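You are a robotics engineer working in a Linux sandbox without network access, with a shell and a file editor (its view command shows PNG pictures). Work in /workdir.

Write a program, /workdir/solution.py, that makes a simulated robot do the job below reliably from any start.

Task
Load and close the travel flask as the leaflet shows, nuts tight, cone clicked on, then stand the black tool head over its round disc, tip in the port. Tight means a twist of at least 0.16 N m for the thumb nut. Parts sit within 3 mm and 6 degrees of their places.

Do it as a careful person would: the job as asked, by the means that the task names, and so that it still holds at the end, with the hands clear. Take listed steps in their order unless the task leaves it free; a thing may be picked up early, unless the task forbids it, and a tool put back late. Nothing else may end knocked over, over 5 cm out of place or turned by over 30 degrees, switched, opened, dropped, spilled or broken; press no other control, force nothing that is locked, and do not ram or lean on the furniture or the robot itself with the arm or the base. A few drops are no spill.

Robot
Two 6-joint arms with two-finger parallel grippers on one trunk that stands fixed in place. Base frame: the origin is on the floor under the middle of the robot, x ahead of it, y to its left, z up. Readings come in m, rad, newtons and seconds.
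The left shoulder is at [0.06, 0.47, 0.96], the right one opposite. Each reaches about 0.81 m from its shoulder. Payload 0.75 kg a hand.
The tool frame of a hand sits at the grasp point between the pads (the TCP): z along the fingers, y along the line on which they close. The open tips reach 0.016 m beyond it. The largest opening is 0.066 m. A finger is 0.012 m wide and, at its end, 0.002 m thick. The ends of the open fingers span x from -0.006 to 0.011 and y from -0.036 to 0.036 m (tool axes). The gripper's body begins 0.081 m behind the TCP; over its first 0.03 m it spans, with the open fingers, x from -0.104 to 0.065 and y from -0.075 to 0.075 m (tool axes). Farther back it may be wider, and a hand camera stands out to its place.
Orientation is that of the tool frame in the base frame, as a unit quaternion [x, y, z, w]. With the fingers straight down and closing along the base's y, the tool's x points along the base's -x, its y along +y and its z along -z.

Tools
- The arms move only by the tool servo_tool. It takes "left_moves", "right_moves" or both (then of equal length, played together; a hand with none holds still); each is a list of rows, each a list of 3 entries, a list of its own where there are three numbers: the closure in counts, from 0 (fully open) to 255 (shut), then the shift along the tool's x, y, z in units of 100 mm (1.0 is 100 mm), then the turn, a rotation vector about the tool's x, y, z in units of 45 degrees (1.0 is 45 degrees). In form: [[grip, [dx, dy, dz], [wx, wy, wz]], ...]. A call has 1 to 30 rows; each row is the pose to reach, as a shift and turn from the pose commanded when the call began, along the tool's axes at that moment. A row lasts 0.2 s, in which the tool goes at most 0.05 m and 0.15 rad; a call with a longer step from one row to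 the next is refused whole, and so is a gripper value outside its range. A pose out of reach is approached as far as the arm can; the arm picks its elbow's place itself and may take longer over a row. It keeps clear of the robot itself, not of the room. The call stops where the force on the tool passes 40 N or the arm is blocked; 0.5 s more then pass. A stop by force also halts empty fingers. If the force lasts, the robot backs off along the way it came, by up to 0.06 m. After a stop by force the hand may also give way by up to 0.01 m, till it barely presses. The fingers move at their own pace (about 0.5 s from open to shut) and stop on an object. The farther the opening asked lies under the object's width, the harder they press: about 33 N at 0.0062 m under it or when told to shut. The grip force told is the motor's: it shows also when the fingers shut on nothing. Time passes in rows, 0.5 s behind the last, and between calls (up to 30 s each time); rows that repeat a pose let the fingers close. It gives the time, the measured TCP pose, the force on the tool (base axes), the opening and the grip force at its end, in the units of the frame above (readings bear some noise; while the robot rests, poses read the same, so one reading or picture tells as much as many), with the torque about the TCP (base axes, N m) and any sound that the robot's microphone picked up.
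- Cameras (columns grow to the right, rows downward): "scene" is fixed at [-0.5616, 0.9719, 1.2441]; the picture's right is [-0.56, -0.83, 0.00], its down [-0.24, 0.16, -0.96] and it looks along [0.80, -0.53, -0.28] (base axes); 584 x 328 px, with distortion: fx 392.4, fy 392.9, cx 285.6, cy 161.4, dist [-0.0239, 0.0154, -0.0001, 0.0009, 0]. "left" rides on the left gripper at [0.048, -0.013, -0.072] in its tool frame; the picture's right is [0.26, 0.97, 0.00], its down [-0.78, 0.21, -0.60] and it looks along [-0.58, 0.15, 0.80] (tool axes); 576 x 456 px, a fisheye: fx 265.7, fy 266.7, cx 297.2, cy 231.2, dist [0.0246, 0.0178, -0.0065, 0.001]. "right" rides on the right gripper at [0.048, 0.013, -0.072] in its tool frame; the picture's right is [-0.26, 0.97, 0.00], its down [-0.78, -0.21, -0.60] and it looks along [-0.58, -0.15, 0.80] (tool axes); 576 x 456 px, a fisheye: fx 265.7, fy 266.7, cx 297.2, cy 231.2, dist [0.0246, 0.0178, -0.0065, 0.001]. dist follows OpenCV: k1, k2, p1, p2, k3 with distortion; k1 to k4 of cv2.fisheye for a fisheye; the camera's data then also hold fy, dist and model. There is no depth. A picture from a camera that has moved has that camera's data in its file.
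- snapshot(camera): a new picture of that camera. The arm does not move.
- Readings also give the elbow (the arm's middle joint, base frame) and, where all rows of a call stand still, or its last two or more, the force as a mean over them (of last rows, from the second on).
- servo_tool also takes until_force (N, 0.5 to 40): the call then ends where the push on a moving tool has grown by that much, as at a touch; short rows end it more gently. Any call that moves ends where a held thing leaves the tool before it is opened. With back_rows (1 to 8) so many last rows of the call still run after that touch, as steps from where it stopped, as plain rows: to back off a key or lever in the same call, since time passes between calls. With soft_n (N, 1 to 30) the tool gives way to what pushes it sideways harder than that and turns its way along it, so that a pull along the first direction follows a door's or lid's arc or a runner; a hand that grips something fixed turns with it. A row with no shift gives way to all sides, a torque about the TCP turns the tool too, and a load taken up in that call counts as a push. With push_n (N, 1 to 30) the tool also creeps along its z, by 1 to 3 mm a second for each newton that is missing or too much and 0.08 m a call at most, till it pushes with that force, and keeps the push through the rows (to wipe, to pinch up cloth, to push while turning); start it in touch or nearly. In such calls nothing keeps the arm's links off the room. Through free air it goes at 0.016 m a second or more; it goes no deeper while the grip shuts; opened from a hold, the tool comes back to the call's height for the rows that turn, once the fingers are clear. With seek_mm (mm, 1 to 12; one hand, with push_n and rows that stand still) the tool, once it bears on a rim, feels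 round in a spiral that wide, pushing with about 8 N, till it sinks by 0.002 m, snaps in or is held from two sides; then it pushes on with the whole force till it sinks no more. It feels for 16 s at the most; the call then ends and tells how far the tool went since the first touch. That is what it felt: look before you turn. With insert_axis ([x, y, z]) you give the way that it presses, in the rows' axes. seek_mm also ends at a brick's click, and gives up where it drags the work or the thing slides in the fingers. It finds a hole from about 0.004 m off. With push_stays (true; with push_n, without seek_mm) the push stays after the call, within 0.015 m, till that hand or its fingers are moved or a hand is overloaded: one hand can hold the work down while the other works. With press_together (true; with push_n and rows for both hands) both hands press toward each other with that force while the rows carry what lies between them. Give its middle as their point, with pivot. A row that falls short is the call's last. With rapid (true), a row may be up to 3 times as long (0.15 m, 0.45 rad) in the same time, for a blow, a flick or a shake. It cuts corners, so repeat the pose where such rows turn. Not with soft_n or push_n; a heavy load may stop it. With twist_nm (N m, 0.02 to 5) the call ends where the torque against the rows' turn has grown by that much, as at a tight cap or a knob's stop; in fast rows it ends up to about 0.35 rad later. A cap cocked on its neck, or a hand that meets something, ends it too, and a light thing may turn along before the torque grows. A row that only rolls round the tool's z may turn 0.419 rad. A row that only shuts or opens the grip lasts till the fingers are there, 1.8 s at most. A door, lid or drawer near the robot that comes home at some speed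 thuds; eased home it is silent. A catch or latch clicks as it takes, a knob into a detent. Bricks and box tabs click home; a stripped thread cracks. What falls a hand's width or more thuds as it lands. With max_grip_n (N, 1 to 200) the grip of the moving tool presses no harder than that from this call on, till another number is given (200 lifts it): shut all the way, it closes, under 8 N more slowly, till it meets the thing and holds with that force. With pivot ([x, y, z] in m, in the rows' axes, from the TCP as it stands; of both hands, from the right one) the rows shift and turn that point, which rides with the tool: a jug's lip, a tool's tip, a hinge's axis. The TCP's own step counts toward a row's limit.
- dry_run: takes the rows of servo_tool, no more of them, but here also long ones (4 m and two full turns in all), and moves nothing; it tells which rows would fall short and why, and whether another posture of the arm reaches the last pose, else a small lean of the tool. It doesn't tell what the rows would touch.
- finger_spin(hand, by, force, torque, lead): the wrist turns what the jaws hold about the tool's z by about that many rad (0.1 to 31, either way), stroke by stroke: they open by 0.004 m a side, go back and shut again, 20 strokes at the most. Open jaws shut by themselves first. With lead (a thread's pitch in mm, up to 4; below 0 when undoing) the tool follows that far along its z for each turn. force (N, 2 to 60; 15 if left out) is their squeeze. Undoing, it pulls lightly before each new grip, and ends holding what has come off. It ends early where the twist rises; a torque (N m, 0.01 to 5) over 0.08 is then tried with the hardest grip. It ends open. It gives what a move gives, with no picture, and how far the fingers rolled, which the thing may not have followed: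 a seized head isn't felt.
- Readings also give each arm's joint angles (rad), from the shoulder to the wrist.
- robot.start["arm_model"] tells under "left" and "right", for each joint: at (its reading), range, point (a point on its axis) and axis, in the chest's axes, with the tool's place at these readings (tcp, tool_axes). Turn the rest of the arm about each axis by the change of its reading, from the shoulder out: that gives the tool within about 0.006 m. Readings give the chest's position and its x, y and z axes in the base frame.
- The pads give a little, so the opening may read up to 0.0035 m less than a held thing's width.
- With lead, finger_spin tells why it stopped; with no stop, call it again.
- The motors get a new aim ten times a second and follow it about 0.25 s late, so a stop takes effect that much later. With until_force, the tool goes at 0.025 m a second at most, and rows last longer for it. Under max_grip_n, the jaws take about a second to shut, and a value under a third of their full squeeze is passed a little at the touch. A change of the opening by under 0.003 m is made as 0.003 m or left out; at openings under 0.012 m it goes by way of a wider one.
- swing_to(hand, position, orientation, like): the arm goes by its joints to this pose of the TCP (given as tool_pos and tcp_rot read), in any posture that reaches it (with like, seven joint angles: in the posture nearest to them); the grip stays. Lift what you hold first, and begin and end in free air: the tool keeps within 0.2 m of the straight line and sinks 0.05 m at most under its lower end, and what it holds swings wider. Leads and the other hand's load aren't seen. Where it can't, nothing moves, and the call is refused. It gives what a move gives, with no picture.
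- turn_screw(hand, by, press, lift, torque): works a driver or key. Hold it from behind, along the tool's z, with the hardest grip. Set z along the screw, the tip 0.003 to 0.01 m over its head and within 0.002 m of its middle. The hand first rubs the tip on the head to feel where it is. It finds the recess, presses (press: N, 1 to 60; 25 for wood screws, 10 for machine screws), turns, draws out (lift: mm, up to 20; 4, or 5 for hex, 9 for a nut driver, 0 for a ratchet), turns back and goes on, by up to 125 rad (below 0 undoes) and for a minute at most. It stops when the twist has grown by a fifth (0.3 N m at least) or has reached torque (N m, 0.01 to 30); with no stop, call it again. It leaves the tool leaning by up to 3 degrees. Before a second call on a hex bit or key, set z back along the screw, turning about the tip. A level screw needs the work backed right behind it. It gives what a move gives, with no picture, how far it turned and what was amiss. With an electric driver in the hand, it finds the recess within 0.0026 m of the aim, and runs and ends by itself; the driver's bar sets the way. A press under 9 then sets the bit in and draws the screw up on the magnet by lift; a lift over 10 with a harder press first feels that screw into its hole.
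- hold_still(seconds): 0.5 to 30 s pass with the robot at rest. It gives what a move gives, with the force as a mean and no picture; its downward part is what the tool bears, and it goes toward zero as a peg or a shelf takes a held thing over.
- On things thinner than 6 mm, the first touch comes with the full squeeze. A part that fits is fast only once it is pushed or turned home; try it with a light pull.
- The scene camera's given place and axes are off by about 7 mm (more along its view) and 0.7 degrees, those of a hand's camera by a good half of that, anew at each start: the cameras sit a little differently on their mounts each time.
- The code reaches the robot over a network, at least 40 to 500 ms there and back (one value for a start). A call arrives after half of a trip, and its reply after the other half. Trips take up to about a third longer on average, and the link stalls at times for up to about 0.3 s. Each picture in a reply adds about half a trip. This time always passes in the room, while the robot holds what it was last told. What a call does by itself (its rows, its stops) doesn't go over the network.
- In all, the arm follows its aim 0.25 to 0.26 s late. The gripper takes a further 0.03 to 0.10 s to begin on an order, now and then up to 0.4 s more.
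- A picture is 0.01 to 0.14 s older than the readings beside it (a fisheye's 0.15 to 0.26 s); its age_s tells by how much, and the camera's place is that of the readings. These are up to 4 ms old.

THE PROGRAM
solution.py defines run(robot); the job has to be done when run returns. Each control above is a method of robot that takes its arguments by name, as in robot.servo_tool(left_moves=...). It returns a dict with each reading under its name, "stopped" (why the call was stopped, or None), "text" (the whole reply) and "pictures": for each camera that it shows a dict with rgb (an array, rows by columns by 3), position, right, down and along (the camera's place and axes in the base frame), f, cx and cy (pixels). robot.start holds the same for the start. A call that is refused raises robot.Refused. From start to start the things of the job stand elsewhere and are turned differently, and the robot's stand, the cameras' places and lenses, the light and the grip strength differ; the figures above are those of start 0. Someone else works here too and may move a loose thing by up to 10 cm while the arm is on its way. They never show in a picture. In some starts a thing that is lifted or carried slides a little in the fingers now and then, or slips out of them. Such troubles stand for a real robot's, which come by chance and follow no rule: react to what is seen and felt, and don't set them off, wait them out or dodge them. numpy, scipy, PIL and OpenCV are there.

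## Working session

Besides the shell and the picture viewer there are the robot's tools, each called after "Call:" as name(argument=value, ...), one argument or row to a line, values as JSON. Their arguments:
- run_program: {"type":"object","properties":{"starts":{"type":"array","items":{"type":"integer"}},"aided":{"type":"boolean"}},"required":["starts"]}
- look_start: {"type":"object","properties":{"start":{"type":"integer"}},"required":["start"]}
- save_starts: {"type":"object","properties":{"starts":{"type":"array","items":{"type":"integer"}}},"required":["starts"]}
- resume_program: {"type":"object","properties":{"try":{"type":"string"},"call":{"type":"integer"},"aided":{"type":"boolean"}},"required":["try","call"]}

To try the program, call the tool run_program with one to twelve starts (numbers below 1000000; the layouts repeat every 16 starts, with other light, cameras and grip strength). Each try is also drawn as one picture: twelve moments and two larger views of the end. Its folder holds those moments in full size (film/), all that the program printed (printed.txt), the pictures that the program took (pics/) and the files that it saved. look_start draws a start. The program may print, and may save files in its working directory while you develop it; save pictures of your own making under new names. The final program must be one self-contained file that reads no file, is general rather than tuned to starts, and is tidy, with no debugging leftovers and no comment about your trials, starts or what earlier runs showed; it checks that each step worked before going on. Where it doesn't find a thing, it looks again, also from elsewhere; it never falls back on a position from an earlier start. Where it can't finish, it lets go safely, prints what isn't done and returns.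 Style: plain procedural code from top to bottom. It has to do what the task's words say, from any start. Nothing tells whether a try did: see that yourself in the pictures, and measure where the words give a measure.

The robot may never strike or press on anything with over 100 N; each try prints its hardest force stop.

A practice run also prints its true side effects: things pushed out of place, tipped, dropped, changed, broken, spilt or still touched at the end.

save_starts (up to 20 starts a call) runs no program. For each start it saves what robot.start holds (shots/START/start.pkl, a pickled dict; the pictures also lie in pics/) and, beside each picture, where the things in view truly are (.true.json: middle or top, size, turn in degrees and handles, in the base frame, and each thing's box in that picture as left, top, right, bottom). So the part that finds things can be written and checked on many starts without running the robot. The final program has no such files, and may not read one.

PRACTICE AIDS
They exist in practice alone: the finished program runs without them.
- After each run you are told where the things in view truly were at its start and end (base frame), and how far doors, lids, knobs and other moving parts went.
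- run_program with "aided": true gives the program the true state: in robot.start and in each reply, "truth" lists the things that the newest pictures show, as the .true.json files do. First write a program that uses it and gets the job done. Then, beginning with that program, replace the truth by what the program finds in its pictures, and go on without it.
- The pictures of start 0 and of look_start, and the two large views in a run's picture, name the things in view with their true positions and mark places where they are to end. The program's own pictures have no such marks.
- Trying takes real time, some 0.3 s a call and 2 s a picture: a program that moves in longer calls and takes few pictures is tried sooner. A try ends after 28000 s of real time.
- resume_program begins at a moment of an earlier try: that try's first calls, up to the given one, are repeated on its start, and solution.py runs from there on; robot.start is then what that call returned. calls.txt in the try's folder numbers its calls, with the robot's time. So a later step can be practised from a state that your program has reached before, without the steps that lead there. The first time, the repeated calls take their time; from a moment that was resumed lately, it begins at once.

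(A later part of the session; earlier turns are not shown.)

```bash
cd /workdir; cat src/f_plan.py src/g_motion.py
```

```text
# ---------------------------------------------------------------- planning

LIFT, BACK_OFF, HOP_COST = 30 * MM, 45 * MM, 1.2
ROUND = turn(Z, np.arange(24) * 15 * DEG)
MARGINS = np.r_[np.tile(np.repeat(np.interp(FINGER[:, 0], (-0.05, 0.01), (4 * MM, 0.8 * MM)), 6), 2),
                np.full(len(PALM), 4 * MM)]


def pinch(height, beyond, pitch, skew=0, middle=PAD_MIDDLE):
    """The hand's pose on a turned part, gripping across its axis at a height, the tips so far beyond it.

    With a positive pitch the hand leans so that its camera is raised. With a skew the fingers turn
    the part as they close.
    """
    return shift(z=height) @ turn(Y, np.pi + pitch) @ turn(Z, skew) @ shift(-middle, 0, beyond - FINGER_TIP)


def pinch_over(height, lowest, pitch, **options):
    """The same, as deep as keeps the finger tips over the lowest height."""
    beyond = (height - lowest - 6.5 * MM * abs(np.sin(pitch))) / np.cos(pitch)
    return pinch(height, np.clip(beyond, 3 * MM, 11 * MM), pitch, **options)


def allow_grips(shape, width, room, grips, spins=ROUND):
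    """Give a shape its grips, each a pose of the hand and a cost, and the turns that leave it alike."""
    shape.width, shape.opening, shape.spins = width * MM, min(width * MM + room * MM, FULL_OPENING), spins
    shape.grips, shape.grip_costs = (np.array(column) for column in zip(*grips))


PITCHES = np.array([-52, -46, -40, -32, -24, -16, -8, 0, 8, 16, 24, 31, 37]) * DEG
# Grips from the side or from below, for parts that have fallen over.
SIDEWAYS = np.array([side * angle for angle in (64, 78, 92, 115, 140) for side in (-1, 1)]) * DEG
allow_grips(PUCK, 12.2, 14, [(pinch_over(37.5 * MM, 28 * MM, p), 0) for p in PITCHES]
            + [(pinch(37.5 * MM, 5 * MM, p), 1) for p in SIDEWAYS[:6]])
allow_grips(NUT, 24, 12, [(pinch_over(10.5 * MM, 4 * MM, p, middle=PAD_MIDDLE * (p != 0)), 0) for p in PITCHES]
            + [(pinch(10.5 * MM, 5 * MM if abs(p) < 2 else 1.5 * MM, p), 0.3) for p in SIDEWAYS])
allow_grips(DISC, 25.8, 14, [(pinch_over(16 * MM, 10.8 * MM, p), 0) for p in PITCHES])
allow_grips(CONE, 53.5, 13, [(pinch_over(8 * MM, 2.5 * MM, p), 0) for p in PITCHES]
            + [(pinch(2 * MM, 6 * MM, p), 1) for p in SIDEWAYS])
allow_grips(LID, 48.2, 16, [(turn(Z, a * DEG) @ shift(y=side * 72.6 * MM) @ pinch_over(5 * MM, 1 * MM, p * DEG), 0)
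                            for side in (-1, 1) for a in (-32 * side, -48 * side) for p in (-15, 0, 15)], ROUND[::12])
# The tool head is carried near its centre of mass. Out of reach for that, it is first dragged by its thin tip.
allow_grips(TOOL, 29.5, 11.5, [(pinch(z * MM, 9 * MM, side * p * DEG), ((130 - z) / 30) ** 2) for side in (-1, 1)
                           for z, p in ((112, 62), (117, 72), (122, 81), (124, 90), (124, 102), (124, 114))],
            turn(Z, np.arange(72) * 5 * DEG))
TOOL_TIP = Record(**{**vars(TOOL), "weight": 1, "balance": shift(z=28 * MM)})
allow_grips(TOOL_TIP, 12, 9, [(pinch(z * MM, 4.5 * MM, side * p * DEG), 0) for side in (-1, 1)
                                for z, p in ((28, 97), (28, 109), (24, 120))], TOOL.spins)


def room_at(points, without=()):
    """How far points are from the furniture and from all bodies but some parts."""
    low, high = points.reshape(-1, 3).min(0) - HALO / 2, points.reshape(-1, 3).max(0) + HALO / 2
    room = np.full(points.shape[:-1], HALO / 2)
    for corner, opposite in FURNITURE:
        if (corner < high).all() and (opposite > low).all():
            room = np.minimum(room, np.maximum(corner - points, points - opposite).max(-1))
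    for shape, T in bodies(without):
        middle = (T @ shape.middle)[:3, 3]
        if length(middle - np.clip(middle, low, high)) < shape.size:
            room = np.minimum(room, distance(shape, T, points))
    return room


def clearance(arm, q, opening, without=(), load=None):
    """How much room the arm has to spare in postures q; load are points of a carried thing."""
    tool = tool_pose(arm, q)
    hand = apply(tool, np.vstack([finger_points(opening).reshape(-1, 3), PALM]))
    elbow, wrist = ((arm.base @ nudge(arm.state[BASE]) @ T)[..., None, :3, 3] for T in links(q + arm.state[OFFSET])[:2])
    forearm = wrist + (elbow - wrist) * np.linspace(0, 0.8, 9)[:, None] - 22 * MM * UP
    palm = apply(forward(q), PALM) + arm.shoulder
    spare = np.min([(room_at(hand, without) - MARGINS).min(-1), room_at(forearm, without).min(-1) - 15 * MM,
                    np.maximum(palm[..., X] - PLATE_FRONT, palm[..., Z] - PLATE_TOP).min(-1) - 3 * MM], 0)
    return spare if load is None else np.minimum(spare, room_at(apply(tool, load), without).min(-1))


def posture_cost(arm, T, ease=0):
    """How awkward tool poses are: leaning, with a low camera, stretched or near a joint's end."""
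    q = joints_for(arm, T)
    camera_height = unit(T[..., :3, :3] @ arm.mount[:3, 3])[..., 2]
    cost = (0.8 * (np.pi - lean(T)) ** 2 + 1.5 * ramp(camera_height, 0.75, -0.25) + 0.6 * ramp(q[..., 2], 0.85, 0.55)
            + 0.4 * ramp(q[..., 4], 0.7, 0.3) + 0.08 * q[..., 3] ** 2 + 0.015 * q[..., 5] ** 2
            + 0.6 * ramp(abs(q[..., 5]), 2.6, 3))
    return np.where(in_reach(q, ease), cost + 2 * ~in_reach(q), np.inf), q


def working_cost(arm, part, T, rise, eased=False):
    """The cost of taking or leaving a part with the hand at poses T; the part moves straight up by rise.

    Eased, the margins to the joints' ends and to other things may be used up.
    """
    ease, least = (0.05, -3.5 * MM) if eased else (0, 0)
    cost, q = posture_cost(arm, T, ease)
    cost[lean(T) < 95 * DEG] = np.inf
    for away in (shift(z=rise) @ T, T @ shift(z=-BACK_OFF)):
        beside = joints_for(arm, away)
        within = in_reach(beside, ease) | in_reach(beside + [0, 0, 0.08, 0, 0, 0], ease)
        cost[~within | (abs(beside - q).max(-1) > 0.7 + 3 * ease)] = np.inf
    fine = np.isfinite(cost)
    if fine.any():
        q = q[fine]
        spare = clearance(arm, q, part.shape.opening, [part])
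        strain = (weight(q) + torques(q, forward(q)[:, :3, 3], -part.shape.weight * UP))[:, 1]
        cost[fine] += np.where(spare > least, 0.7 * np.maximum(1 - spare / (5 * MM), 0) ** 2, np.inf)
        cost[fine] += np.where(strain < SHOULDER_STRAIN[1] + 4 * ease, 3 * ramp(strain, *SHOULDER_STRAIN), np.inf)
    return cost


def way_up(part, arm):
    """The shifts by which a part is lifted: out of the flask, out from under its collar, or toward the shoulder."""
    skin = apply(inverse(cell.flask) @ part.pose, part.shape.skin)
    out, low, middle = length(skin[:, :2]), skin[:, 2].min(), part.pose @ part.shape.balance
    if low > FLOOR / 2:
        return [shift(z=max(FLANGE + 10 * MM - low, LIFT))]
    if out.min() < FLASK.radius + 5 * MM:
        aside = shift(*unit((middle - cell.flask)[:2, 3]) * (FLASK.radius + 8 * MM - out.min()), 4 * MM)
    else:
        before_board = np.clip(middle[X, 3] - BOARD[1, X] - 30 * MM, 0, 45 * MM) * (part.shape is TOOL)
        aside = shift(*unit((arm.base - middle)[:2, 3]) * before_board, 12 * MM * (before_board > 0))
    return [aside, shift(z=LIFT) @ aside]


def grip_table(part, T, rise, eased=False, spins=None):
    """For a part at pose T, the cost of each arm, grip and spin."""
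    poses = T @ (part.shape.spins if spins is None else spins) @ part.shape.grips[:, None]
    return np.array([working_cost(arm, part, poses, rise, eased) for arm in cell.arms]) + part.shape.grip_costs[:, None]


def free_spots(part, any_tilt=False):
    """Poses on the board in which a part can be put down for a new grip, each with a cost."""
    shape, leaning = part.shape, lean(part.pose) / DEG
    spots, tilts = [], [tilt for tilt in shape.rests if any_tilt or shape is TOOL or leaning > max(55, tilt - 15)]
    if shape is not TOOL:
        points = level_grid(BOARD[0] + 14 * MM, (BOARD[1, 0], 0.3 if shape is LID else 0), 0, 0.03 if tilts else 0.015)
        spots = [frame(tipped(part.pose, UP)[:3, :3], point) for point in points.reshape(-1, 3)]
    for point in level_grid((-0.05, -0.29), (0.06, -0.15), 0, 0.045).reshape(-1, 3):
        axes = [(spin @ turn(Y, tilt * DEG))[:3, 2] for spin in ROUND[::3] for tilt in tilts]
        spots += [resting(shape, frame(tipped(part.pose, axis)[:3, :3]), point) for axis in axes]
    others, rated = bodies([part]) + PEGS, []
    for T in spots:
        skin = apply(T, shape.skin)
        beside_flask = length(skin[:, :2] - cell.flask[:2, 3]).min() - FLASK.radius - 3 * MM
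        room = min(beside_flask, *(distance(*body, skin).min() for body in others))
        edge = min((skin[:, :2] - BOARD[0]).min(), (BOARD[1] - skin[:, :2]).min())
        if room > 7 * MM and edge > (-0.5 * shape.radius if shape.radius > 20 * MM and lean(T) < DEG else 0):
            rated.append((T, 0.6 * ramp(room, 22 * MM, 5 * MM) + 0.3 * ramp(edge, 10 * MM, -10 * MM)))
    return rated


def take_table(part):
    """The cost of each arm, grip and spin for a part where it lies; grips like those that failed cost more."""
    rise, poses = way_up(part, cell.arms[0])[-1][2, 3], part.pose @ part.shape.spins @ part.shape.grips[:, None]
    table = grip_table(part, part.pose, rise)
    if not np.isfinite(table.min()) and part.shape is not TOOL:
        table = grip_table(part, part.pose, rise, eased=True)
    for side, T in part.failed_grips:
        unlike = length(gap(T, poses.reshape(-1, 4, 4)) * [30, 30, 30, 1, 1, 1])
        table[side] += 2 * ramp(unlike, 0.8, 0).reshape(poses.shape[:2])
    return table


def new_hop(part, table, side, kind, **more):
    """A grip of some kind for an arm, at its best spin in a table of costs."""
    return Record(side=side, kind=kind, grip=part.shape.spins[table[side, kind].argmin()] @ part.shape.grips[kind], **more)


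def plan(part, goal):
    """The next hop of the cheapest way to a goal: arm, hand pose, and where the part goes."""
    take = take_table(part)
    put = grip_table(part, goal.pose, goal.rise).min(-1) * goal.weight + goal.grip_costs
    ways = [(take.min(-1) + put, goal.pose)]
    if ways[0][0].min() > take.min() + put.min() + HOP_COST or not np.isfinite(ways[0][0].min()):
        spots, spins = free_spots(part), part.shape.spins[::len(part.shape.spins) // 25 + 1]
        tables = np.array([grip_table(part, T, LIFT, spins=spins).min(-1) + cost for T, cost in spots])
        tables = tables.reshape((-1,) + put.shape)
        onward = np.minimum(put, (tables + (tables + put).min((1, 2), keepdims=True)).min(0, initial=np.inf) + HOP_COST)
        ways += [(take.min(-1) + table + (table + onward).min() + HOP_COST, T) for table, (T, _) in zip(tables, spots)]
    costs, place = min(ways, key=lambda way: way[0].min())
    if not np.isfinite(costs.min()):
        return None
    return new_hop(part, take, *np.unravel_index(costs.argmin(), costs.shape), place=place, last=place is goal.pose,
                   cost=costs.min())


def plan_drag(tool, arm, hand):
    """How to bring the tool head nearest to an arm that holds up its tip: a swing about its head, and then a pull."""
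    head = shift(*apply(tool.pose, [[0, 0, 152 * MM]])[0])
    level = tipped(frame(tool.pose[:3, :3]), tool.pose[:3, Z] * [1, 1, 0.2])
    skin = apply(shift(z=2 * MM) @ head @ level @ shift(z=-152 * MM), TOOL.skin)
    best = np.inf, np.eye(4), np.eye(4)
    for swung in head @ turn(Z, np.arange(-45, 46, 7.5) * DEG) @ inverse(head):
        for pull in np.arange(10) * 10 * MM:
            pulled = swung @ shift(*-pull * tool.pose[:2, Z])
            ahead = apply(swung @ shift(*-(pull + 8 * MM) * tool.pose[:2, Z]), skin)
            if (room_at(ahead, [tool]).min() < 1 * MM
                    or abs(joints_for(arm, pulled @ hand) - joints_for(arm, hand)).max() > np.pi
                    or np.isinf(working_cost(arm, tool, (pulled @ hand)[None], 0, eased=True)[0])):
                break
            far = length((pulled @ tool.pose @ TOOL.balance - arm.base)[:2, 3])
            best = min(best, (far, swung, pulled), key=lambda option: option[0])
    note("drag", tool, f"{best[0]:.3f} {gap(np.eye(4), best[1])[5] / DEG:.0f} to {(best[2] @ tool.pose @ TOOL.balance)[:3, 3] * 1000}")
    return best[1:]
# ---------------------------------------------------------------- moving

FAST, SLOW, CREEP, ROWS = 28 * MM, 9 * MM, 2 * MM, 30
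SHOULDER, ROLL = np.eye(6)[[1, 5]]
PARKED = np.array([0, -0.3, 1.55, 0, 1.75, 0])


def order(name, **arguments):
    reply = getattr(cell.robot, name)(**arguments)
    take_readings(reply)
    cell.sounds += [line for line in reply["text"].splitlines() if line.startswith("heard:")]
    return reply


def sag(arm, q):
    """How far the joints give way under the weight of the arm and of what it holds."""
    if not arm.part:
        return SAG * weight(q)
    middle = (forward(q) @ arm.part.in_hand @ arm.part.shape.balance)[:3, 3]
    return SAG * (weight(q) + torques(q, middle, -arm.part.shape.weight * UP))


def slack(sagged):
    return SLACK + LOADED_SLACK * abs(sagged)


def lose_aim(arm):
    """The robot has changed the commanded pose by itself, so it can only be guessed."""
    arm.aim, arm.aim_known = arm.q - sag(arm, arm.q), False


def holds(arm, shape):
    return -5 * MM < arm.opening - shape.width < 3 * MM


def play(arm, aims, **options):
    """Command a row of joint aims. Tells whether the robot stopped on the way."""
    for some in np.split(aims, np.arange(ROWS, len(aims), ROWS)):
        steps = gap(forward(arm.aim), forward(some))
        if length(steps[:, :5]).max() < 1e-9:
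            steps[:, 5] = np.unwrap(steps[:, 5])
        steps = np.round(steps / np.repeat([0.1, 45 * DEG], 3), 6)
        rows = [[arm.grip, step[:3].tolist(), step[3:].tolist()] for step in steps]
        reply = order("servo_tool", **{arm.name + "_moves": rows}, **options)
        stopped = reply["stopped"] or "out of reach" in reply["text"]
        arm.aim = some[-1]
        if stopped or "push_n" in options:
            lose_aim(arm)
        if reply["stopped"]:
            cell.flask_still = False
        if arm.part and not holds(arm, arm.part.shape):
            raise Lost(f"the {arm.part.name} slipped out of the fingers")
        if stopped:
            return True
    return False


def roll(arm, angle, step, **options):
    """Turn only the wrist's last joint, so far a row. Tells whether the robot stopped on the way."""
    angles = np.r_[np.linspace(0, angle, int(abs(angle) / step) + 2)[1:], angle, angle]
    return play(arm, arm.aim + ROLL * angles[:, None], **options)


def densely(vias, count=24):
    vias = np.array(vias)
    return np.vstack([np.linspace(a, b, count, endpoint=False) for a, b in zip(vias, vias[1:])] + [vias[-1]])


def rows_needed(path, pace):
    """How many rows each step of a path through postures takes at a pace."""
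    steps = gap(forward(path[:-1]), forward(path[1:]))
    return np.maximum(length(steps[:, :3]) / pace, length(steps[:, 3:]) / min(0.1, 9 * pace))


def move(arm, vias, pace=FAST, **options):
    """Go through joint readings, so far a row. Each joint is led by as much as friction holds it back."""
    path = densely([arm.q, *vias])
    effort = np.r_[0, np.cumsum(rows_needed(path, pace))]
    share = np.linspace(0, 1, int(1.2 * effort[-1]) + 3)[1:]
    share = share - 0.2 * np.sin(2 * np.pi * share) / (2 * np.pi)
    sagged = sag(arm, arm.q)
    lead = np.clip((arm.aim - arm.q + sagged) / slack(sagged), -1, 1)
    expected, aims = arm.q, []
    for q in np.stack([np.interp(share * effort[-1], effort, column) for column in path.T], 1):
        moves, sagged = abs(q - expected) > 0.6e-3, sag(arm, q)
        lead = np.where(moves, np.sign(q - expected), lead)
        expected = np.where(moves, q, expected)
        aims.append(np.clip(expected - sagged + lead * slack(sagged), *JOINT_ENDS))
    catch_up = np.linspace(arm.aim, aims[0], int(rows_needed(np.array([arm.aim, aims[0]]), 40 * MM)[0] / 1.2) + 2)
    return play(arm, np.array([*catch_up[1:-1], *aims, *aims[-1:] * 3]), **options)


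def unwound(arm, poses):
    """The joint readings along a row of tool poses, without jumps by full turns."""
    return np.unwrap(np.vstack([arm.q, joints_for(arm, poses)]), axis=0)[1:]


def glide(arm, *poses, pace=SLOW, **options):
    """Move the tool along straight lines through poses."""
    poses = [tool_pose(arm), *poses]
    way = np.vstack([between(A, B, np.arange(1, 6) / 5) for A, B in zip(poses, poses[1:])])
    return move(arm, unwound(arm, way), pace, **options)


def steer(arm, T, tolerance, point=np.eye(4), tries=6):
    """Correct the tool's pose till a point of the hand is where it would be at pose T."""
    for attempt in range(tries + 1):
        goal = unwound(arm, T)[0]
        wrist_off = abs(goal - arm.q)[3:] > [0.012, 0.012, 0.008]
        goal[3:] = np.where(wrist_off, goal[3:], arm.q[3:])
        for _ in range(2):
            near = tool_pose(arm, goal + np.r_[np.zeros((1, 6)), 1e-5 * np.eye(6)[:3]]) @ point
            goal[:3] += np.linalg.solve((near[1:, :3, 3] - near[0, :3, 3]).T / 1e-5, (T @ point - near[0])[:3, 3])
        miss = (tool_pose(arm) @ point - T @ point)[:3, 3]
        if attempt == tries or (length(miss * [1, 1, 0.5]) < tolerance and not wrist_off.any()):
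            return length(miss[:2])
        move(arm, [goal], SLOW)


def set_opening(arm, opening):
    grip = int(np.clip(255 * (1 - opening / FULL_OPENING), 0, 255))
    if grip != arm.grip:
        arm.grip = grip
        play(arm, np.array([arm.aim] * 3))


def ways_to(arm, goal):
    """Ways to a posture, the lowest first.

    They go up at the shoulder, across and down again; then the same after backing off; then by random detours.
    """
    start, backed = arm.q, unwound(arm, tool_pose(arm) @ shift(z=-BACK_OFF))[0]
    lifts = sorted(np.ndindex(7, 7), key=lambda lift: sum(lift) + 0.3 * max(lift))
    for first, second in np.array(lifts) * 0.07:
        yield [start - first * SHOULDER, goal - second * SHOULDER, goal]
    if in_reach(backed) and abs(backed - start).max() < 1:
        for first, second in np.array(lifts) * 0.07:
            yield [backed, backed - first * SHOULDER, goal - second * SHOULDER, goal]
    rng = np.random.default_rng(0)
    for scatter in np.linspace(0.3, 1.2, 80):
        first, second, third = rng.uniform(0, 0.35, 3)
        detour = (start + goal) / 2 - second * SHOULDER + rng.normal(0, [0.15, 0.2, 0.3, 0.7, 0.5, 0.9]) * scatter
        yield [start - first * SHOULDER, np.clip(detour, LOWEST, HIGHEST), goal - third * SHOULDER, goal]


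def route(arm, goal, room):
    """The first way to a posture that keeps so much room round arm and load, or else the best one."""
    part, best = arm.part, None
    load = apply(part.in_hand, part.shape.skin) if part else None
    for vias in ways_to(arm, goal):
        path = np.vstack([np.linspace(a, b, int(length((b - a) * [25, 20, 15, 6, 8, 5])) + 2)
                          for a, b in zip([arm.q] + vias, vias)])
        spare = clearance(arm, path, arm.opening, [part], load)
        tips = tool_pose(arm, path)[:, :3, 3]
        from_ends = length(tips - tips[0]), length(tips - tips[-1])
        wanted = np.minimum(np.minimum(spare[0] + 0.3 * from_ends[0], spare[-1] + 0.3 * from_ends[1]), room)
        lack = max((wanted - spare).max(), (min(tips[0, 2], tips[-1, 2], 70 * MM) - tips[:, 2]).max())
        if best is None or lack < best[0]:
            best = lack, vias
        if lack < 2 * MM:
            break
    if best[0] > 2 * MM:
        note("route", part, f"lack {best[0] * 1000:.1f} vias {len(best[1])}")
    return best[1]


def swing(arm, q):
    """Go to a posture by the robot's own way, after which the commanded pose is known."""
    aim = q - sag(arm, q)
    T = frame(position=arm.shoulder) @ forward(aim)
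    try:
        stopped = order("swing_to", hand=arm.name, position=T[:3, 3].tolist(),
                        orientation=Rotation.from_matrix(T[:3, :3]).as_quat().tolist(),
                        like=np.insert(aim * arm.signs, 2, 0).tolist())["stopped"]
    except cell.robot.Refused:
        return
    arm.aim, arm.aim_known = aim, not stopped


def go(arm, q):
    """Take an arm to a posture through free air; if it is stopped, it rises and takes a wider way."""
    for room in (14 * MM, 20 * MM, 24 * MM):
        if not arm.aim_known:
            swing(arm, arm.q)
        move(arm, route(arm, q, room))
        if length(gap(forward(q), forward(arm.q)) * [1, 1, 1, 0.1, 0.1, 0.1]) < 20 * MM:
            return
        note("not arrived", arm.part, gap(forward(q), forward(arm.q)))
        move(arm, [arm.q - 0.08 * SHOULDER], SLOW)
    raise Trouble(f"the {arm.name} arm does not get through")


def park(arm):
    if not arm.parked:
        go(arm, PARKED)
        arm.parked = True


def travel(arm, T):
    """Take a hand to a pose through free air, with the other one out of the way."""
    for other in cell.arms:
        if other is not arm:
            park(other)
    arm.parked = False
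    go(arm, joints_for(arm, T))
```

```bash
cd /workdir; cat src/i_handling.py src/j_nuts.py
```

```text
# ---------------------------------------------------------------- taking and placing

def squeeze(arm):
    arm.grip = 255
    play(arm, np.array([arm.aim] * 4))


def drop_from_hand(arm):
    """Note that a hand no longer holds its part."""
    part = arm.part
    part.pose, part.arm, arm.part = pose_of(part), None, None


def measure_in_hand(arm):
    """Look at the held part, and keep how it sits between the fingers, where it may have slid or swung."""
    part = arm.part
    views, tool = [prospect(look(arm), part)], tool_pose(arm)
    shifts, turns = np.array(part.shape.play)
    found = fit_part(part, views, tool @ part.gripped, shifts, turns)
    swings = np.zeros(3) if believable(found) else np.r_[np.zeros(8), np.arange(-100, 101, 10) * DEG]
    pads = shift(PAD_MIDDLE, 0, 8 * MM)
    slid = best_fit(part, views, tool @ pads @ turn(Y, swings) @ inverse(pads) @ part.gripped,
                    3 * shifts + [0, 0, 1.5 * len(swings) ** 0.5], 2.5 * turns)
    note("in hand", part, found)
    if slid.score > found.score + 0.12 and slid.support > max(found.support + 0.05, 0.4):
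        found, part.gripped = slid, inverse(tool) @ slid.pose
        note("SLID", part, found)
    if found.support > 0.4:
        part.in_hand = inverse(tool) @ found.pose


def retreat(arm):
    glide(arm, tool_pose(arm) @ shift(z=-BACK_OFF), pace=FAST / 2)


def reach_for(part, hop):
    """Bring the open fingers round a part, looking on the way. Tells whether all went as planned."""
    arm, planned = cell.arms[hop.side], part.pose
    set_opening(arm, part.shape.opening)
    travel(arm, part.pose @ hop.grip @ shift(z=-BACK_OFF))
    for away in (14 * MM, 0):
        view = look(arm)
        if not refit(part, [view]):
            search(part, [view])
            return False
        if length(gap(planned, part.pose) * [1, 1, 1, 0.04, 0.04, 0]) > 7 * MM or (away and others_moved(view, part)):
            return False
        glide(arm, part.pose @ hop.grip @ shift(z=-away))
    steer(arm, part.pose @ hop.grip, 1.3 * MM, tries=2)
    return True


def grasp(part, hop):
    """Grip a part as planned. Tells whether the fingers have it."""
    arm = cell.arms[hop.side]
    if not reach_for(part, hop):
        return False
    miss = gap(part.pose @ hop.grip, tool_pose(arm))
    note("grip", part, miss)
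    if length(miss[:3]) < 4.5 * MM:
        squeeze(arm)
        if holds(arm, part.shape):
            return True
    part.failed_grips.append((hop.side, part.pose @ hop.grip))
    set_opening(arm, part.shape.opening)
    retreat(arm)
    return False


def take(part, hop):
    """Grip a part as planned and lift it. Tells whether the hand has it."""
    if not grasp(part, hop):
        return False
    arm = cell.arms[hop.side]
    start, steps = tool_pose(arm), way_up(part, arm)
    part.in_hand = inverse(start) @ part.pose
    part.in_hand[Y, 3] = inverse(hop.grip)[Y, 3]
    if part.shape is not LID:
        part.in_hand = tipped(part.in_hand, unit(part.in_hand[:3, Z] * [1, 0, 1]))
        part.in_hand = part.in_hand @ turn(Z, np.arctan2(-part.in_hand[Y, X], part.in_hand[Y, Y]))
    part.gripped, part.arm, arm.part = part.in_hand, arm, part
    glide(arm, *(step @ start for step in steps))
    risen = (tool_pose(arm) - start)[Z, 3]
    note("risen", part, f"{risen * 1000:.0f} of {steps[-1][Z, 3] * 1000:.0f}")
    if risen < steps[-1][Z, 3] - 18 * MM:
        glide(arm, shift(z=-risen) @ tool_pose(arm))
        part.failed_grips.append((hop.side, start))
        let_go(arm)
        return False
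    measure_in_hand(arm)
    return True


def drag_closer(tool):
    """Drag the tool head toward an arm by its tip, while its heavy end stays on the bench."""
    tool.shape = TOOL_TIP
    table = take_table(tool)
    if not np.isfinite(table.min()):
        raise Trouble(f"no hand reaches the {tool.name}")
    hop = new_hop(tool, table, *np.unravel_index(table.argmin(), table.shape)[:2])
    arm = cell.arms[hop.side]
    if grasp(tool, hop):
        start = shift(z=11 * MM) @ tool_pose(arm)
        swung, pulled = plan_drag(tool, arm, start)
        glide(arm, start, between(start, swung @ start, 0.5), swung @ start, pulled @ start)
        dragged = tool_pose(arm) @ inverse(start) @ tool.pose
        heading = turn(Z, np.arctan2(*dragged[1::-1, Z]) - np.arctan2(*tool.pose[1::-1, Z]))
        tool.pose = resting(TOOL, heading @ frame(tool.pose[:3, :3]), (dragged @ TOOL.middle)[:2, 3])
        glide(arm, tool.pose @ hop.grip, pace=CREEP)
        set_opening(arm, TOOL_TIP.opening)
        retreat(arm)
    tool.shape = TOOL


def best_turn(part, T, rise):
    """The turn of pose T in which the hand can best leave the part that it holds; None if there is none."""
    poses = T @ part.shape.spins
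    cost = working_cost(part.arm, part, poses @ inverse(part.in_hand), rise, eased=True)
    return poses[cost.argmin()] if np.isfinite(cost.min()) else None


def hover(part, place, height):
    """Bring a held part over its place, looking and correcting till it hangs there."""
    arm = part.arm
    for attempt in range(3):
        glide(arm, shift(z=height) @ place @ inverse(part.in_hand))
        measure_in_hand(arm)
        miss = (pose_of(part) - place)[:2, 3]
        note("hover", part, miss)
        if length(miss) < 1 * MM:
            break


def let_go(arm):
    shape = arm.part.shape
    drop_from_hand(arm)
    set_opening(arm, shape.opening)
    retreat(arm)


def height_over(part, place):
    return pose_of(part)[2, 3] - place[2, 3]


def sink(part, place):
    """Lower a held part into its place, a little at a time, till it is there or meets something."""
    start = height_over(part, place)
    for height in np.linspace(start, -1.5 * MM, int(abs(start) / (12 * MM)) + 2)[1:]:
        glide(part.arm, shift(z=height) @ place @ inverse(part.in_hand), pace=CREEP)
        if height_over(part, place) > height + 4 * MM:
            break
    note("sunk", part, gap(place, pose_of(part)))
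    note("force", part, part.arm.force / 1000)


def feel_for_hole(arm):
    play(arm, np.array([arm.aim] * 3), push_n=6, seek_mm=4, insert_axis=(-tool_pose(arm)[Z, :3]).tolist())


def insert(part, place, depth):
    """Lower a held part into a seat that is so deep. Tells whether it went in."""
    for attempt in range(6):
        hover(part, place, depth + 3 * MM)
        sink(part, place)
        if height_over(part, place) > 2.5 * MM and attempt % 2 and part.shape is not TOOL:
            feel_for_hole(part.arm)
            note("sought", part, gap(place, pose_of(part)))
        if height_over(part, place) < (2.5 * MM if attempt < 2 else min(0.6 * depth, 5 * MM)):
            return True
    glide(part.arm, shift(z=depth + 15 * MM) @ place @ inverse(part.in_hand))
    return False


def lies_at(shape, T, place):
    off = gap(place @ shape.middle, T @ shape.middle)
    return length(off[:3]) < 3 * MM and length(off[3:5]) < 6 * DEG


def sits_in(part, place, view):
    """Whether a picture shows a part in its place."""
    found = fit_part(part, [prospect(view, part)], place, 1.5, (2, 2, 0.1))
    note("refit", part, found)
    fine = found.support > 0.4 and found.filled > 0.25 and lies_at(part.shape, found.pose, place)
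    if fine:
        part.pose = frame(place[:3, :3], (*(found.pose @ part.shape.middle)[:2, 3], place[2, 3]))
    return fine


def carry(part, T, rise):
    """Take a held part to above a pose, turned to suit the hand. Gives that turn; None if the grip allows none."""
    for _ in range(3):
        place, before = best_turn(part, T, rise), part.in_hand
        if place is None:
            return None
        travel(part.arm, shift(z=rise) @ place @ inverse(before))
        measure_in_hand(part.arm)
        if length(gap(before, part.in_hand) * [1, 1, 1, 0.06, 0.06, 0]) < 12 * MM:
            return place
    return None


def set_down(part, wished):
    """Put a held part down on the board, as near to a wished pose as is free."""
    arm, tried = part.arm, []
    for _ in range(5):
        spots = sorted(free_spots(part, any_tilt=True), key=lambda spot: (
            spot[1] + length(gap(wished, spot[0]) * [30, 30, 0, 3, 3, 0]) + 2 * max(lean(spot[0]) - lean(wished), 0)))
        spot = next((T for T, _ in spots if all(length((T - other)[:2, 3]) > 20 * MM for other in tried)
                     and best_turn(part, T, LIFT) is not None), None)
        if spot is None:
            break
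        place = carry(part, spot, LIFT)
        if place is None or others_moved(arm.view, part):
            continue
        glide(arm, shift(z=5 * MM) @ place @ inverse(part.in_hand))
        sink(part, place)
        if height_over(part, place) < 5 * MM:
            return let_go(arm)
        tried.append(spot)
        glide(arm, shift(z=LIFT) @ tool_pose(arm))
        measure_in_hand(arm)
    raise Trouble(f"there is no room to put the {part.name} down")


def fetch(part, goal):
    """Bring a part to above its goal, setting it down between grips if need be. Gives the turn of the goal to use."""
    for _ in range(12):
        hop = plan(part, goal)
        if hop is None and part.shape is TOOL:
            drag_closer(part)
            continue
        if hop is None:
            raise Trouble(f"no hand can bring the {part.name} to its place")
        note("plan", part, f"{hop.side} last {hop.last} cost {hop.cost:.2f} to {hop.place[:3, 3] * 1000} {lean(hop.place) / DEG:.0f} lean {180 - lean(part.pose @ hop.grip) / DEG:.0f}")
        if not take(part, hop):
            continue
        if hop.last:
            place = carry(part, goal.pose, goal.rise)
            if place is not None:
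                return place
            goal.grip_costs[hop.side, hop.kind] += 2
        set_down(part, part.pose if hop.last else hop.place)
    raise Trouble(f"the {part.name} could not be gripped")
# ---------------------------------------------------------------- screwing and pressing

# The twist that shows a nut to have reached the lid, and those asked of it in turn to call it tight.
SEATED_TWIST, TIGHT_TWISTS = 0.1, (0.18, 0.18, 0.17, 0.16, 0.16)
# So far a nut is sure to run free on its thread, and so far it is turned at most.
FREE_RUN, LONGEST_RUN = 5.6 * 2 * np.pi, 9 * 2 * np.pi


def plan_stroke(nut):
    """The best clockwise stroke round a nut: arm, the hand's pose on the nut at its start, and its angle."""
    step, best = 5 * DEG, None
    for arm in cell.arms:
        for pitch, grip in zip(PITCHES, NUT.grips):
            grips = turn(Z, -step * np.arange(144)) @ grip
            fine = np.isfinite(working_cost(arm, nut, nut.pose @ grips, 0))
            fine[1:] &= abs(np.diff(joints_for(arm, nut.pose @ grips), axis=0)).max(1) < 3 * step
            edges = np.flatnonzero(np.diff(np.r_[0, fine, 0]))
            for first, end in edges.reshape(-1, 2):
                angle = min((end - first - 4) * step, (325 if pitch == 0 else 115) * DEG)
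                worth = angle / (0.25 + abs(pitch)) - 0.1 * (pitch < 0)
                if angle > 30 * DEG and (best is None or worth > best.worth):
                    best = Record(arm=arm, grip=grips[first + 2], angle=angle, upright=pitch == 0, worth=worth)
    if best is None:
        raise Trouble(f"no hand can turn the {nut.name}")
    return best


def twist(nut, stroke, angle, **options):
    """Turn the hand clockwise about a nut, all in one call. Tells whether the robot stopped it."""
    arm = stroke.arm
    if stroke.upright:
        return roll(arm, angle, max(angle / 27, 0.02), **options)
    tool = tool_pose(arm)
    axis = shift(*apply(tool, apply(inverse(tool) @ nut.pose, [[0, 0, 10 * MM]]) * [1, 0, 1])[0])
    way = axis @ turn(Z, np.linspace(0, -angle, 20)[1:]) @ inverse(axis) @ tool
    return move(arm, joints_for(arm, way), max(angle / 20, 0.02) / 9, **options)


def follow_nut(nut, view):
    """Fit a nut on its stud, and let the flask's known place follow it."""
    views = [prospect(view, nut)]
    found = fit_part(nut, views, nut.pose, (2.5, 2.5, 2), 0.05)
    if not believable(found):
        found = best_fit(nut, views, [nut.pose] * 10, (5, 5, 2), 0.05)
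    note("refit", nut, found)
    if found.support > 0.3 and found.colour > 0.3:
        slide_flask(shift(*(found.pose - nut.pose)[:2, 3]))


def grip_nut(nut, stroke, look_first):
    """Open the fingers, go back to the start of the stroke and grip the nut again. Tells whether they have it."""
    arm = stroke.arm
    set_opening(arm, NUT.opening + 6 * MM)
    start = nut.pose @ stroke.grip
    if stroke.upright:
        roll(arm, joints_for(arm, start)[5] - arm.q[5], 0.38)
    else:
        turned = np.arctan2(*start[1::-1, Y]) - np.arctan2(*tool_pose(arm)[1::-1, Y])
        way = turn(Z, np.linspace(0.2 - (turned + 0.2) % (2 * np.pi), 0, 20)[1:])
        move(arm, joints_for(arm, nut.pose @ way @ stroke.grip))
    if look_first:
        follow_nut(nut, look(arm))
    steer(arm, nut.pose @ stroke.grip, 1.2 * MM, tries=2)
    squeeze(arm)
    return holds(arm, NUT)


def make_strokes(nut, stroke):
    """Turn a nut stroke by stroke, the last ones slowly. Tells whether the wrist felt it tight."""
    for count in range(int(LONGEST_RUN / min(stroke.angle, 120 * DEG))):
        if not grip_nut(nut, stroke, stroke.upright or count % 3 == 0):
            return False
        angle = min(stroke.angle, max(FREE_RUN - nut.turned, 150 * DEG))
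        stopped = twist(nut, stroke, angle, twist_nm=SEATED_TWIST)
        note("twisted", nut, stopped)
        nut.turned += angle
        if stopped and nut.turned > FREE_RUN / 2:
            if not grip_nut(nut, stroke, True):
                return False
            tight = twist(nut, stroke, 0.5, twist_nm=TIGHT_TWISTS[nut.tests])
            note("twisted", nut, tight)
            nut.tests += 1
            if tight or nut.tests == len(TIGHT_TWISTS):
                twist(nut, stroke, 0.15)
                return tight
        if nut.turned > LONGEST_RUN:
            break
    return False


def screw_down(nut, seat):
    """Screw a nut that sits on its stud down to a seat, given in the flask's frame, till it is tight."""
    nut.turned = 0
    for _ in range(3):
        nut.pose, nut.tests = shift(*(cell.flask @ seat)[:3, 3]), 0
        stroke = plan_stroke(nut)
        note("stroke", nut, f"{stroke.arm.name} {stroke.angle / DEG:.0f} lean {180 - lean(stroke.grip) / DEG:.0f}")
        set_opening(stroke.arm, NUT.opening + 6 * MM)
        travel(stroke.arm, nut.pose @ stroke.grip @ shift(z=-BACK_OFF))
        follow_nut(nut, look(stroke.arm))
        glide(stroke.arm, nut.pose @ stroke.grip)
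        cell.flask_still = False
        tight = make_strokes(nut, stroke)
        set_opening(stroke.arm, NUT.opening + 6 * MM)
        follow_nut(nut, look(stroke.arm))
        down = sits_in(nut, nut.pose, stroke.arm.view)
        retreat(stroke.arm)
        nut.pose = cell.flask @ seat
        follow_flask()
        if tight and down:
            return
    raise Trouble(f"the {nut.name} does not get tight")


def press(arm, force):
    """Push straight down with the finger tips, with about so many newtons, and ease off again."""
    tips = (forward(arm.q) @ shift(PAD_MIDDLE, 0, FINGER_TIP))[:3, 3]
    push, sagged = SAG * torques(arm.q, tips, -force * UP), sag(arm, arm.q)
    rest = arm.q - sagged
    lead = push + slack(sagged - push) * np.clip(push / 0.002, -1, 1)
    play(arm, rest + lead * np.minimum(np.arange(1, 19) / 15, 1)[:, None])
    note("pressed", None, f"{arm.force} {tool_pose(arm)[:3, 3] * 1000}")
    play(arm, np.linspace(arm.aim, rest, 6))


def click_on(cone):
    """Press on the cone's top with the finger tips, ever harder, till it is heard to snap home."""
    poses = (cone.pose @ shift(z=CONE.height) @ ROUND[:, None] @ turn(Y, np.pi + PITCHES)
             @ shift(-PAD_MIDDLE, 0, -FINGER_TIP)).reshape(-1, 4, 4)
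    costs = np.array([working_cost(arm, cone, poses, LIFT) for arm in cell.arms])
    if not np.isfinite(costs.min()):
        raise Trouble("no hand can press on the cone")
    side, best = np.unravel_index(costs.argmin(), costs.shape)
    arm, T, snapped = cell.arms[side], poses[best], False
    set_opening(arm, 25 * MM)
    travel(arm, shift(z=LIFT) @ T)
    for force in (28, 34, 40, 46):
        look(arm)
        glide(arm, shift(z=5 * MM) @ T)
        steer(arm, shift(z=5 * MM) @ T, 1.5 * MM, tries=2)
        glide(arm, T, pace=CREEP)
        press(arm, force)
        glide(arm, shift(z=15 * MM) @ T)
        snapped = any(word in sound for sound in cell.sounds for word in ("snap", "click"))
        if snapped:
            break
    retreat(arm)
    if not snapped:
        raise Trouble("the cone does not click on")
```

```bash
cd /workdir; cat src/h_looking.py src/k_job.py; cat exp.py
```

```text
# ---------------------------------------------------------------- looking

def snap(arm):
    order("hold_still", seconds=0.5)
    return new_view(arm, cell.robot.snapshot(camera=arm.name)["pictures"][arm.name])


def look(arm):
    arm.view = snap(arm)
    localise(arm.view)
    balance_colours(arm.view)
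    return arm.view


def viewpoint(arm, point, away, unlike=()):
    """A hand pose that shows a point from so far beyond the finger tips, and its cost."""
    poses = (shift(*point) @ ROUND[:, None] @ turn(Y, np.pi + np.arange(-50, 51, 10) * DEG)
             @ shift(0, 0, -away - FINGER_TIP)).reshape(-1, 4, 4)
    cost, q = posture_cost(arm, poses)
    fine = np.isfinite(cost)
    if fine.any():
        cost[fine] += np.where(clearance(arm, q[fine], FULL_OPENING) > 14 * MM, 0, np.inf)
    cost += np.where(poses[:, 2, 3] > 75 * MM, 0.1 * length(q - arm.q), np.inf)
    eyes = (poses @ arm.mount)[:, :3, 3]
    for view in unlike:
        cost += 2 * ramp(length(eyes - view.camera[:3, 3]), 90 * MM, 0)
    return poses[cost.argmin()], cost.min()


def look_at(point, away, unlike=(), arms=None):
    """Look at a point with whichever free hand sees it best."""
    options = [(*viewpoint(arm, point, away, unlike), arm) for arm in arms or cell.arms if not arm.part]
    T, cost, arm = min(options, key=lambda option: option[1] + 0.3 * option[2].parked)
    if not np.isfinite(cost):
        return None
    travel(arm, T)
    set_opening(arm, FULL_OPENING)
    return look(arm)


def find_rings(view):
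    """Learn how the flask is turned and which ring has which puck's colour. Tells whether all three show."""
    pucks = [part for part in cell.parts if part.shape is PUCK]
    turns = turn(Z, np.arange(-60, 60) * DEG)
    points = apply(turns[:, None] @ SEATS, circle(27.2 * MM, RING.height, 40)[:, :3]).reshape(-1, 40, 3)
    seen = visible(view, points.reshape(-1, 3), bodies()).reshape(-1, 40)
    match = np.array([(sample(likeness(view, puck.colour), project(view, points)) * seen).sum(1) / (seen.sum(1) + 5)
                      for puck in pucks]).reshape(len(pucks), len(turns), len(SEATS))
    best = match.max(2).sum(0).argmax()
    seats = match[:, best].argmax(1)
    note("rings", None, f"{best - 60} {seats} {match[:, best].max(1) * 100}")
    if len(set(seats)) < len(pucks) or match[:, best].max(1).min() < 0.2:
        return False
    cell.flask = turns[best]
    for puck, seat in zip(pucks, seats):
        puck.seat = SEATS[seat]
    return True


def shows_flask(view):
    """Set the frame of the work where a picture seems to show the flask. Tells whether all else fits."""
    origin = spot_flask(view)
    for arm in cell.arms:
        arm.base = frame(position=arm.shoulder - origin)
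    if localise(view) and view.support > 0.6:
        balance_colours(view)
        if find_rings(view):
            return True
    for arm in cell.arms:
        arm.base = frame(position=arm.shoulder)
        forget(arm)
    return False


def find_flask():
    """Look for the flask with the left hand's camera, from where it is and then from place to place."""
    arm = cell.arms[0]
    if shows_flask(new_view(arm, cell.robot.start["pictures"][arm.name])):
        return
    for x, y in ((0.3, 0.1), (0.38, 0.16), (0.32, 0.26), (0.32, -0.02), (0.42, 0.06)):
        swing(arm, backward(shift(*([x, y, 1.08] - arm.shoulder)) @ turn(Y, 172 * DEG)))
        if shows_flask(snap(arm)):
            return
    raise Trouble("the flask was not found")


def calibrate(arm):
    """Learn how a hand's camera sits, against the light board, and then where the arm stands."""
    views = []
    for attempt in range(4):
        travel(arm, viewpoint(arm, (0, (0.22 + 0.03 * attempt) * arm.side, 0), 0.16, views)[0])
        for opening in (30 * MM, FULL_OPENING):
            set_opening(arm, opening)
            views.append(snap(arm))
        if calibrate_mount(arm, views):
            flask = look_at((-0.03, (0.06 + 0.03 * attempt) * arm.side, 0.05), 0.16, arms=[arm])
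            if flask and flask.support > 0.55 and localise(views[-1]):
                balance_colours(views[-1])
                return [flask, views[-1]]
        forget(arm)
    raise Trouble(f"the {arm.name} hand's camera does not find the board")


def believable(found):
    return found is not None and found.support > 0.45 and found.colour > 0.15 and found.score > 0.85


def settle(part, views, found):
    """Fit a part on the bench again, moved along the line of sight till it rests there."""
    T, shape = found.pose, part.shape
    if T[2, 3] > 25 * MM:
        return found
    skin = apply(T, shape.skin)
    propped = np.ptp(ground(skin)) > 0 or min(distance(*body, skin).min() for body in PEGS + bodies([part])) < 3 * MM
    level = lean(T) < (22 if not propped else 10 if shape is NUT else 7) * DEG
    T = tipped(T, UP) if level else T
    sight = (T @ shape.middle - views[0].camera)[:3, 3]
    for _ in range(2):
        skin = apply(T, shape.skin)
        T = shift(*sight / -sight[2] * np.clip((skin[:, 2] - ground(skin)).min(), -5 * MM, 5 * MM)) @ T
    rested = fit_part(part, views, T, (1, 1, 0.5) if level else 0.5, (0.05, 0.05, 0.3) if level else (2, 2, 0.1))
    return rested if rested.score > found.score - (0.25 if level else 0.1) else found


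def refit(part, views):
    """Fit a part near its known place, and tell whether it is still there."""
    views = [prospect(view, part) for view in views]
    found = fit_part(part, views, part.pose, 3, (part.shape.wobble / 2,) * 2 + (0.1,))
    found = settle(part, views, found)
    if part.shape is LID:
        found.pose = turn_lid(views, found.pose)
    note("refit", part, found)
    if believable(found):
        part.pose = found.pose
    return believable(found)


def search(part, views=()):
    """Find a part that is not where it was: close by, in the pictures at hand, then from place to place."""
    known, views = part.pose, list(views)
    points = [(x, y, 0) for y in (-0.2, -0.36, 0.2, 0, -0.5) for x in (-0.08, 0.12)]
    if known is not None:
        near = (known @ part.shape.middle)[:3, 3] * [1, 1, 0]
        points = [near, near] + sorted(points, key=lambda point: length(point - near))
    for attempt, point in enumerate(points + [None]):
        close_by, fits = known is not None and attempt < 3, []
        if views and close_by:
            part.pose = known
            seen = [prospect(view, part) for view in views]
            fits.append(settle(part, seen, best_fit(part, seen, [known] * 10, 6, (10, 10, 0.1))))
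            fits[0].score -= 0.2
        part.pose = None
        if views:
            fits.append(detect(part, views[-4:], *((near[:2] - 0.14, near[:2] + 0.14) if close_by else BENCH_TOP)))
        found = max(filter(believable, fits), key=lambda each: each.score, default=None)
        note("search", part, found or fits and fits[-1])
        if found:
            part.pose = found.pose
            return
        view = point is not None and look_at(point, 0.15, views)
        if view and view.localised:
            views.append(view)
    raise Trouble(f"the {part.name} was not found")


def others_moved(view, but):
    """Whether a picture shows that other loose parts have been moved; their new places are kept."""
    moved = False
    for part in cell.parts:
        if part is but or part.pose is None or part.seated or length((part.pose - view.camera)[:3, 3]) > 0.25:
            continue
        seen, known = prospect(view, part), part.pose
        if (visible(view, apply(known, part.shape.skin), seen.others).mean() > 0.8
                and np.subtract(*colour_match(seen, part.shape, known)[:2]) < 0.15 and not refit(part, [view])):
            part.pose = None
            found = detect(part, [view], known[:2, 3] - 0.13, known[:2, 3] + 0.13)
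            note("search other", part, found)
            part.pose = found.pose if believable(found) else known
            moved |= length((part.pose - known)[:2, 3]) > 10 * MM
    return moved


def slide_flask(slide):
    """Move the flask's known place, and with it all that it carries."""
    cell.flask = slide @ cell.flask
    for part in cell.parts:
        if part.seated:
            part.pose = slide @ part.pose


def fit_flask(view, doubt):
    """Fit the flask by its rims, rings and riders, within so many mm and degrees. Tells whether it was found."""
    riders = bodies([part for part in cell.parts if not part.seated])
    rings = [cell.flask @ part.seat for part in cell.parts if part.shape is PUCK and not part.seated]

    def edges(T, view):
        slide = T @ inverse(cell.flask)
        seen = Record(**{**vars(view), "camera": inverse(slide) @ view.camera})
        eye = seen.camera[:3, 3]
        curve = np.vstack([flask_edges(eye)] + [outline(RING, ring, eye) for ring in rings])
        return apply_to_curve(slide, curve[visible(seen, curve[:, :3], riders)])

    found = max((fit(edges, [view], cell.flask, spread((doubt, doubt, 0.5), (0.1, 0.1, doubt)), seed=seed)
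                 for seed in range(doubt)), key=lambda each: each.support)
    note("flask", None, f"{gap(np.eye(4), found.pose) * [1e3, 1e3, 1e3, 57, 57, 57]} sup {found.support:.2f} n {found.count}")
    if found.support > 0.5:
        slide_flask(cell.flask @ nudge(gap(cell.flask, found.pose) * [1, 1, 0, 0, 0, 1]) @ inverse(cell.flask))
    return found.support > 0.5


def follow_flask():
    """Find the flask again, since it may have slid on the board."""
    cell.flask_still, views = False, []
    for doubt in (3, 8, 16):
        view = look_at((cell.flask @ shift(z=FLANGE))[:3, 3], 0.13, views)
        if view and fit_flask(view, doubt):
            cell.flask_still = True
            return
        views += [view] if view else []
    raise Trouble("the flask was lost from sight")


def turn_lid(views, T):
    """The lid's pose T, turned so that its holes lie on dark spots if the pictures show any."""
    angles = np.arange(0, 180, 0.25) * DEG
    spots = np.vstack([circle(r * MM, LID_TOP, 8, y=y)[:, :3] for y in (-STUD_OFFSET, STUD_OFFSET) for r in (1.8, 5)])
    points, darkness = apply(T @ turn(Z, angles), spots), 0
    for view in views:
        pixels = project(view, points)
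        shade = sample(view.image, pixels).mean(-1).reshape(-1, 2, 2, 8)
        seen = visible(view, points.reshape(-1, 3), view.others).reshape(-1, 2, 16).all(-1)
        darkness = darkness + (seen * np.maximum(shade[:, :, 1].min(-1) - shade[:, :, 0].mean(-1), 0)).sum(1)
    return T @ turn(Z, (angles[darkness.argmax()] + np.pi / 2) % np.pi - np.pi / 2) if darkness.max() > 0.06 else T


def survey():
    """Look over the board with both hands and find all parts."""
    left, right = cell.arms
    views = calibrate(left)
    fit_flask(views[0], 3)
    right.base = shift(*left.state[BASE][:3]) @ right.base
    views += calibrate(right)
    for point in ((0.15, -0.19, 0), (0.05, -0.36, 0), (-0.1, -0.38, 0), (-0.11, -0.24, 0)):
        views.append(look_at(point, 0.15, arms=[right]))
    views = [view for view in views if view and view.localised]
    for part in cell.parts:
        found = detect(part, views)
        if believable(found):
            part.pose = found.pose
    for part in cell.parts:
        if part.pose is None:
            search(part)
# ---------------------------------------------------------------- the job

def set_up(robot):
    cell.robot, cell.flask, cell.flask_still, cell.sounds = robot, np.eye(4), True, []
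    cell.arms = [new_arm("left", 1), new_arm("right", -1)]
    cell.parts = [Record(name=name, shape=shape, colour=colour, pose=None, arm=None, seated=False, failed_grips=[])
                  for name, shape, colour in (
        ("lid", LID, "white"), ("disc", DISC, "white"), ("teal puck", PUCK, "teal"), ("purple puck", PUCK, "purple"),
        ("orange puck", PUCK, "orange"), ("tool head", TOOL, "black"), ("cone", CONE, "black"),
        ("first nut", NUT, "brass"), ("second nut", NUT, "brass"))]
    take_readings(robot.start)
    for arm in cell.arms:
        lose_aim(arm)


def new_goal(part, pose, rise, depth, weight=2, grip_costs=0):
    """A part's place, the height from which it is lowered there, and how deep its seat is."""
    return Record(pose=pose, rise=rise, depth=depth, weight=weight,
                  grip_costs=np.zeros((len(cell.arms), len(part.shape.grips))) + grip_costs)


def recover(part):
    """Get the hand out of the way after a part has slipped from it, and find the part."""
    arm = part.arm
    drop_from_hand(arm)
    set_opening(arm, part.shape.opening)
    retreat(arm)
    search(part, [look(arm)])


def put_in(part, *place_and_way):
    """Bring a part to its place on the flask, till a picture shows it there."""
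    goal = new_goal(part, *place_and_way)
    on_flask = inverse(cell.flask) @ goal.pose
    for _ in range(6):
        try:
            if not cell.flask_still:
                follow_flask()
            goal.pose = cell.flask @ on_flask
            place = fetch(part, goal)
            arm = part.arm
            if not insert(part, place, goal.depth):
                set_down(part, part.pose)
                cell.flask_still = False
                continue
            let_go(arm)
            if not sits_in(part, place, look(arm)):
                search(part, [arm.view])
                if not lies_at(part.shape, part.pose, place):
                    continue
            part.seated = True
            return
        except Lost:
            recover(part)
    raise Trouble(f"the {part.name} does not go into its place")


def load_puck(puck):
    put_in(puck, cell.flask @ puck.seat, 62 * MM, 8 * MM)


def lay_lid(lid):
    put_in(lid, cell.flask @ shift(z=FLANGE), 40 * MM, 26 * MM)


def fasten_nut(nut, side):
    stud = shift(0, side * STUD_OFFSET, STUD_TOP)
    put_in(nut, cell.flask @ stud @ shift(z=-6 * MM), 26 * MM, 6 * MM, 4, 3 * (lean(NUT.grips) < 179 * DEG))
    screw_down(nut, shift(0, side * STUD_OFFSET, FLANGE + LID_TOP + 0.7 * MM))


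def lay_disc(disc, lid):
    put_in(disc, lid.pose @ shift(z=RECESS), 35 * MM, LID_TOP - RECESS)


def fasten_cone(cone, disc):
    cell.sounds.clear()
    put_in(cone, disc.pose @ shift(z=DISC_TOP + 1 * MM), 30 * MM, 11 * MM)
    click_on(cone)


def stand_tool(tool, cone):
    put_in(tool, cone.pose @ shift(z=CONE.height - 46 * MM), 75 * MM, 51 * MM, 1, 2 * TOOL.grip_costs)


def steps():
    lid, disc, teal, purple, orange, tool, cone, first_nut, second_nut = cell.parts
    return [("find the flask", find_flask), ("find the parts", survey),
            ("load the teal puck", load_puck, teal), ("load the purple puck", load_puck, purple),
            ("load the orange puck", load_puck, orange), ("lay the lid on", lay_lid, lid),
            ("tighten the first nut", fasten_nut, first_nut, 1),
            ("tighten the second nut", fasten_nut, second_nut, -1),
            ("lay the disc in", lay_disc, disc, lid), ("click the cone on", fasten_cone, cone, disc),
            ("stand the tool head in the port", stand_tool, tool, cone)]


def clear_hands():
    """Put down what a hand still holds, and take both hands away from the work."""
    for arm in cell.arms:
        try:
            if arm.part:
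                set_down(arm.part, arm.part.pose)
        except (Trouble, Lost):
            drop_from_hand(arm)
        if not arm.parked:
            if arm.grip == 255:
                set_opening(arm, arm.opening + 12 * MM)
            park(arm)


def run(robot):
    set_up(robot)
    to_do = steps()
    try:
        while to_do:
            _, step, *arguments = to_do[0]
            step(*arguments)
            to_do.pop(0)
    except (Trouble, Lost, robot.Refused) as trouble:
        print(f"Stopped: {trouble}. Not done: {', '.join(name for name, *_ in to_do)}.")
    clear_hands()
from dev import *
import sol
ORIG=getattr(sol,'_orig',None) or (sol.steps,sol.set_up); sol._orig=ORIG
def run(robot):
    steps0,set_up0=ORIG
    def set_up(robot):
        if robot.start['clock']>1:
            f=open('/workdir/RESUME').read().split(); restore(f'/workdir/runs/{f[0]}/ck/{f[1]}.pkl'); cell.robot=robot
        else: set_up0(robot); cell.done=0
    def wrap(i,name,step):
        def f(*a):
            try: step(*a)
            except Exception as e: log('FAILED',name,repr(e),[x.name for x in traceback.extract_tb(e.__traceback__)][1:]); raise
            cell.done=i+1; checkpoint(name)
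            if i==1:
                for p in cell.parts: log('  ',p.name,describe(p.pose),truth_of(p))
            if i==10: log('ALL DONE'); print('ALL DONE')
        return f
    sol.set_up=set_up
    sol.steps=lambda:[(name,wrap(i,name,step),*a) for i,(name,step,*a) in enumerate(steps0())][cell.done:]
    sol.run(robot)
```

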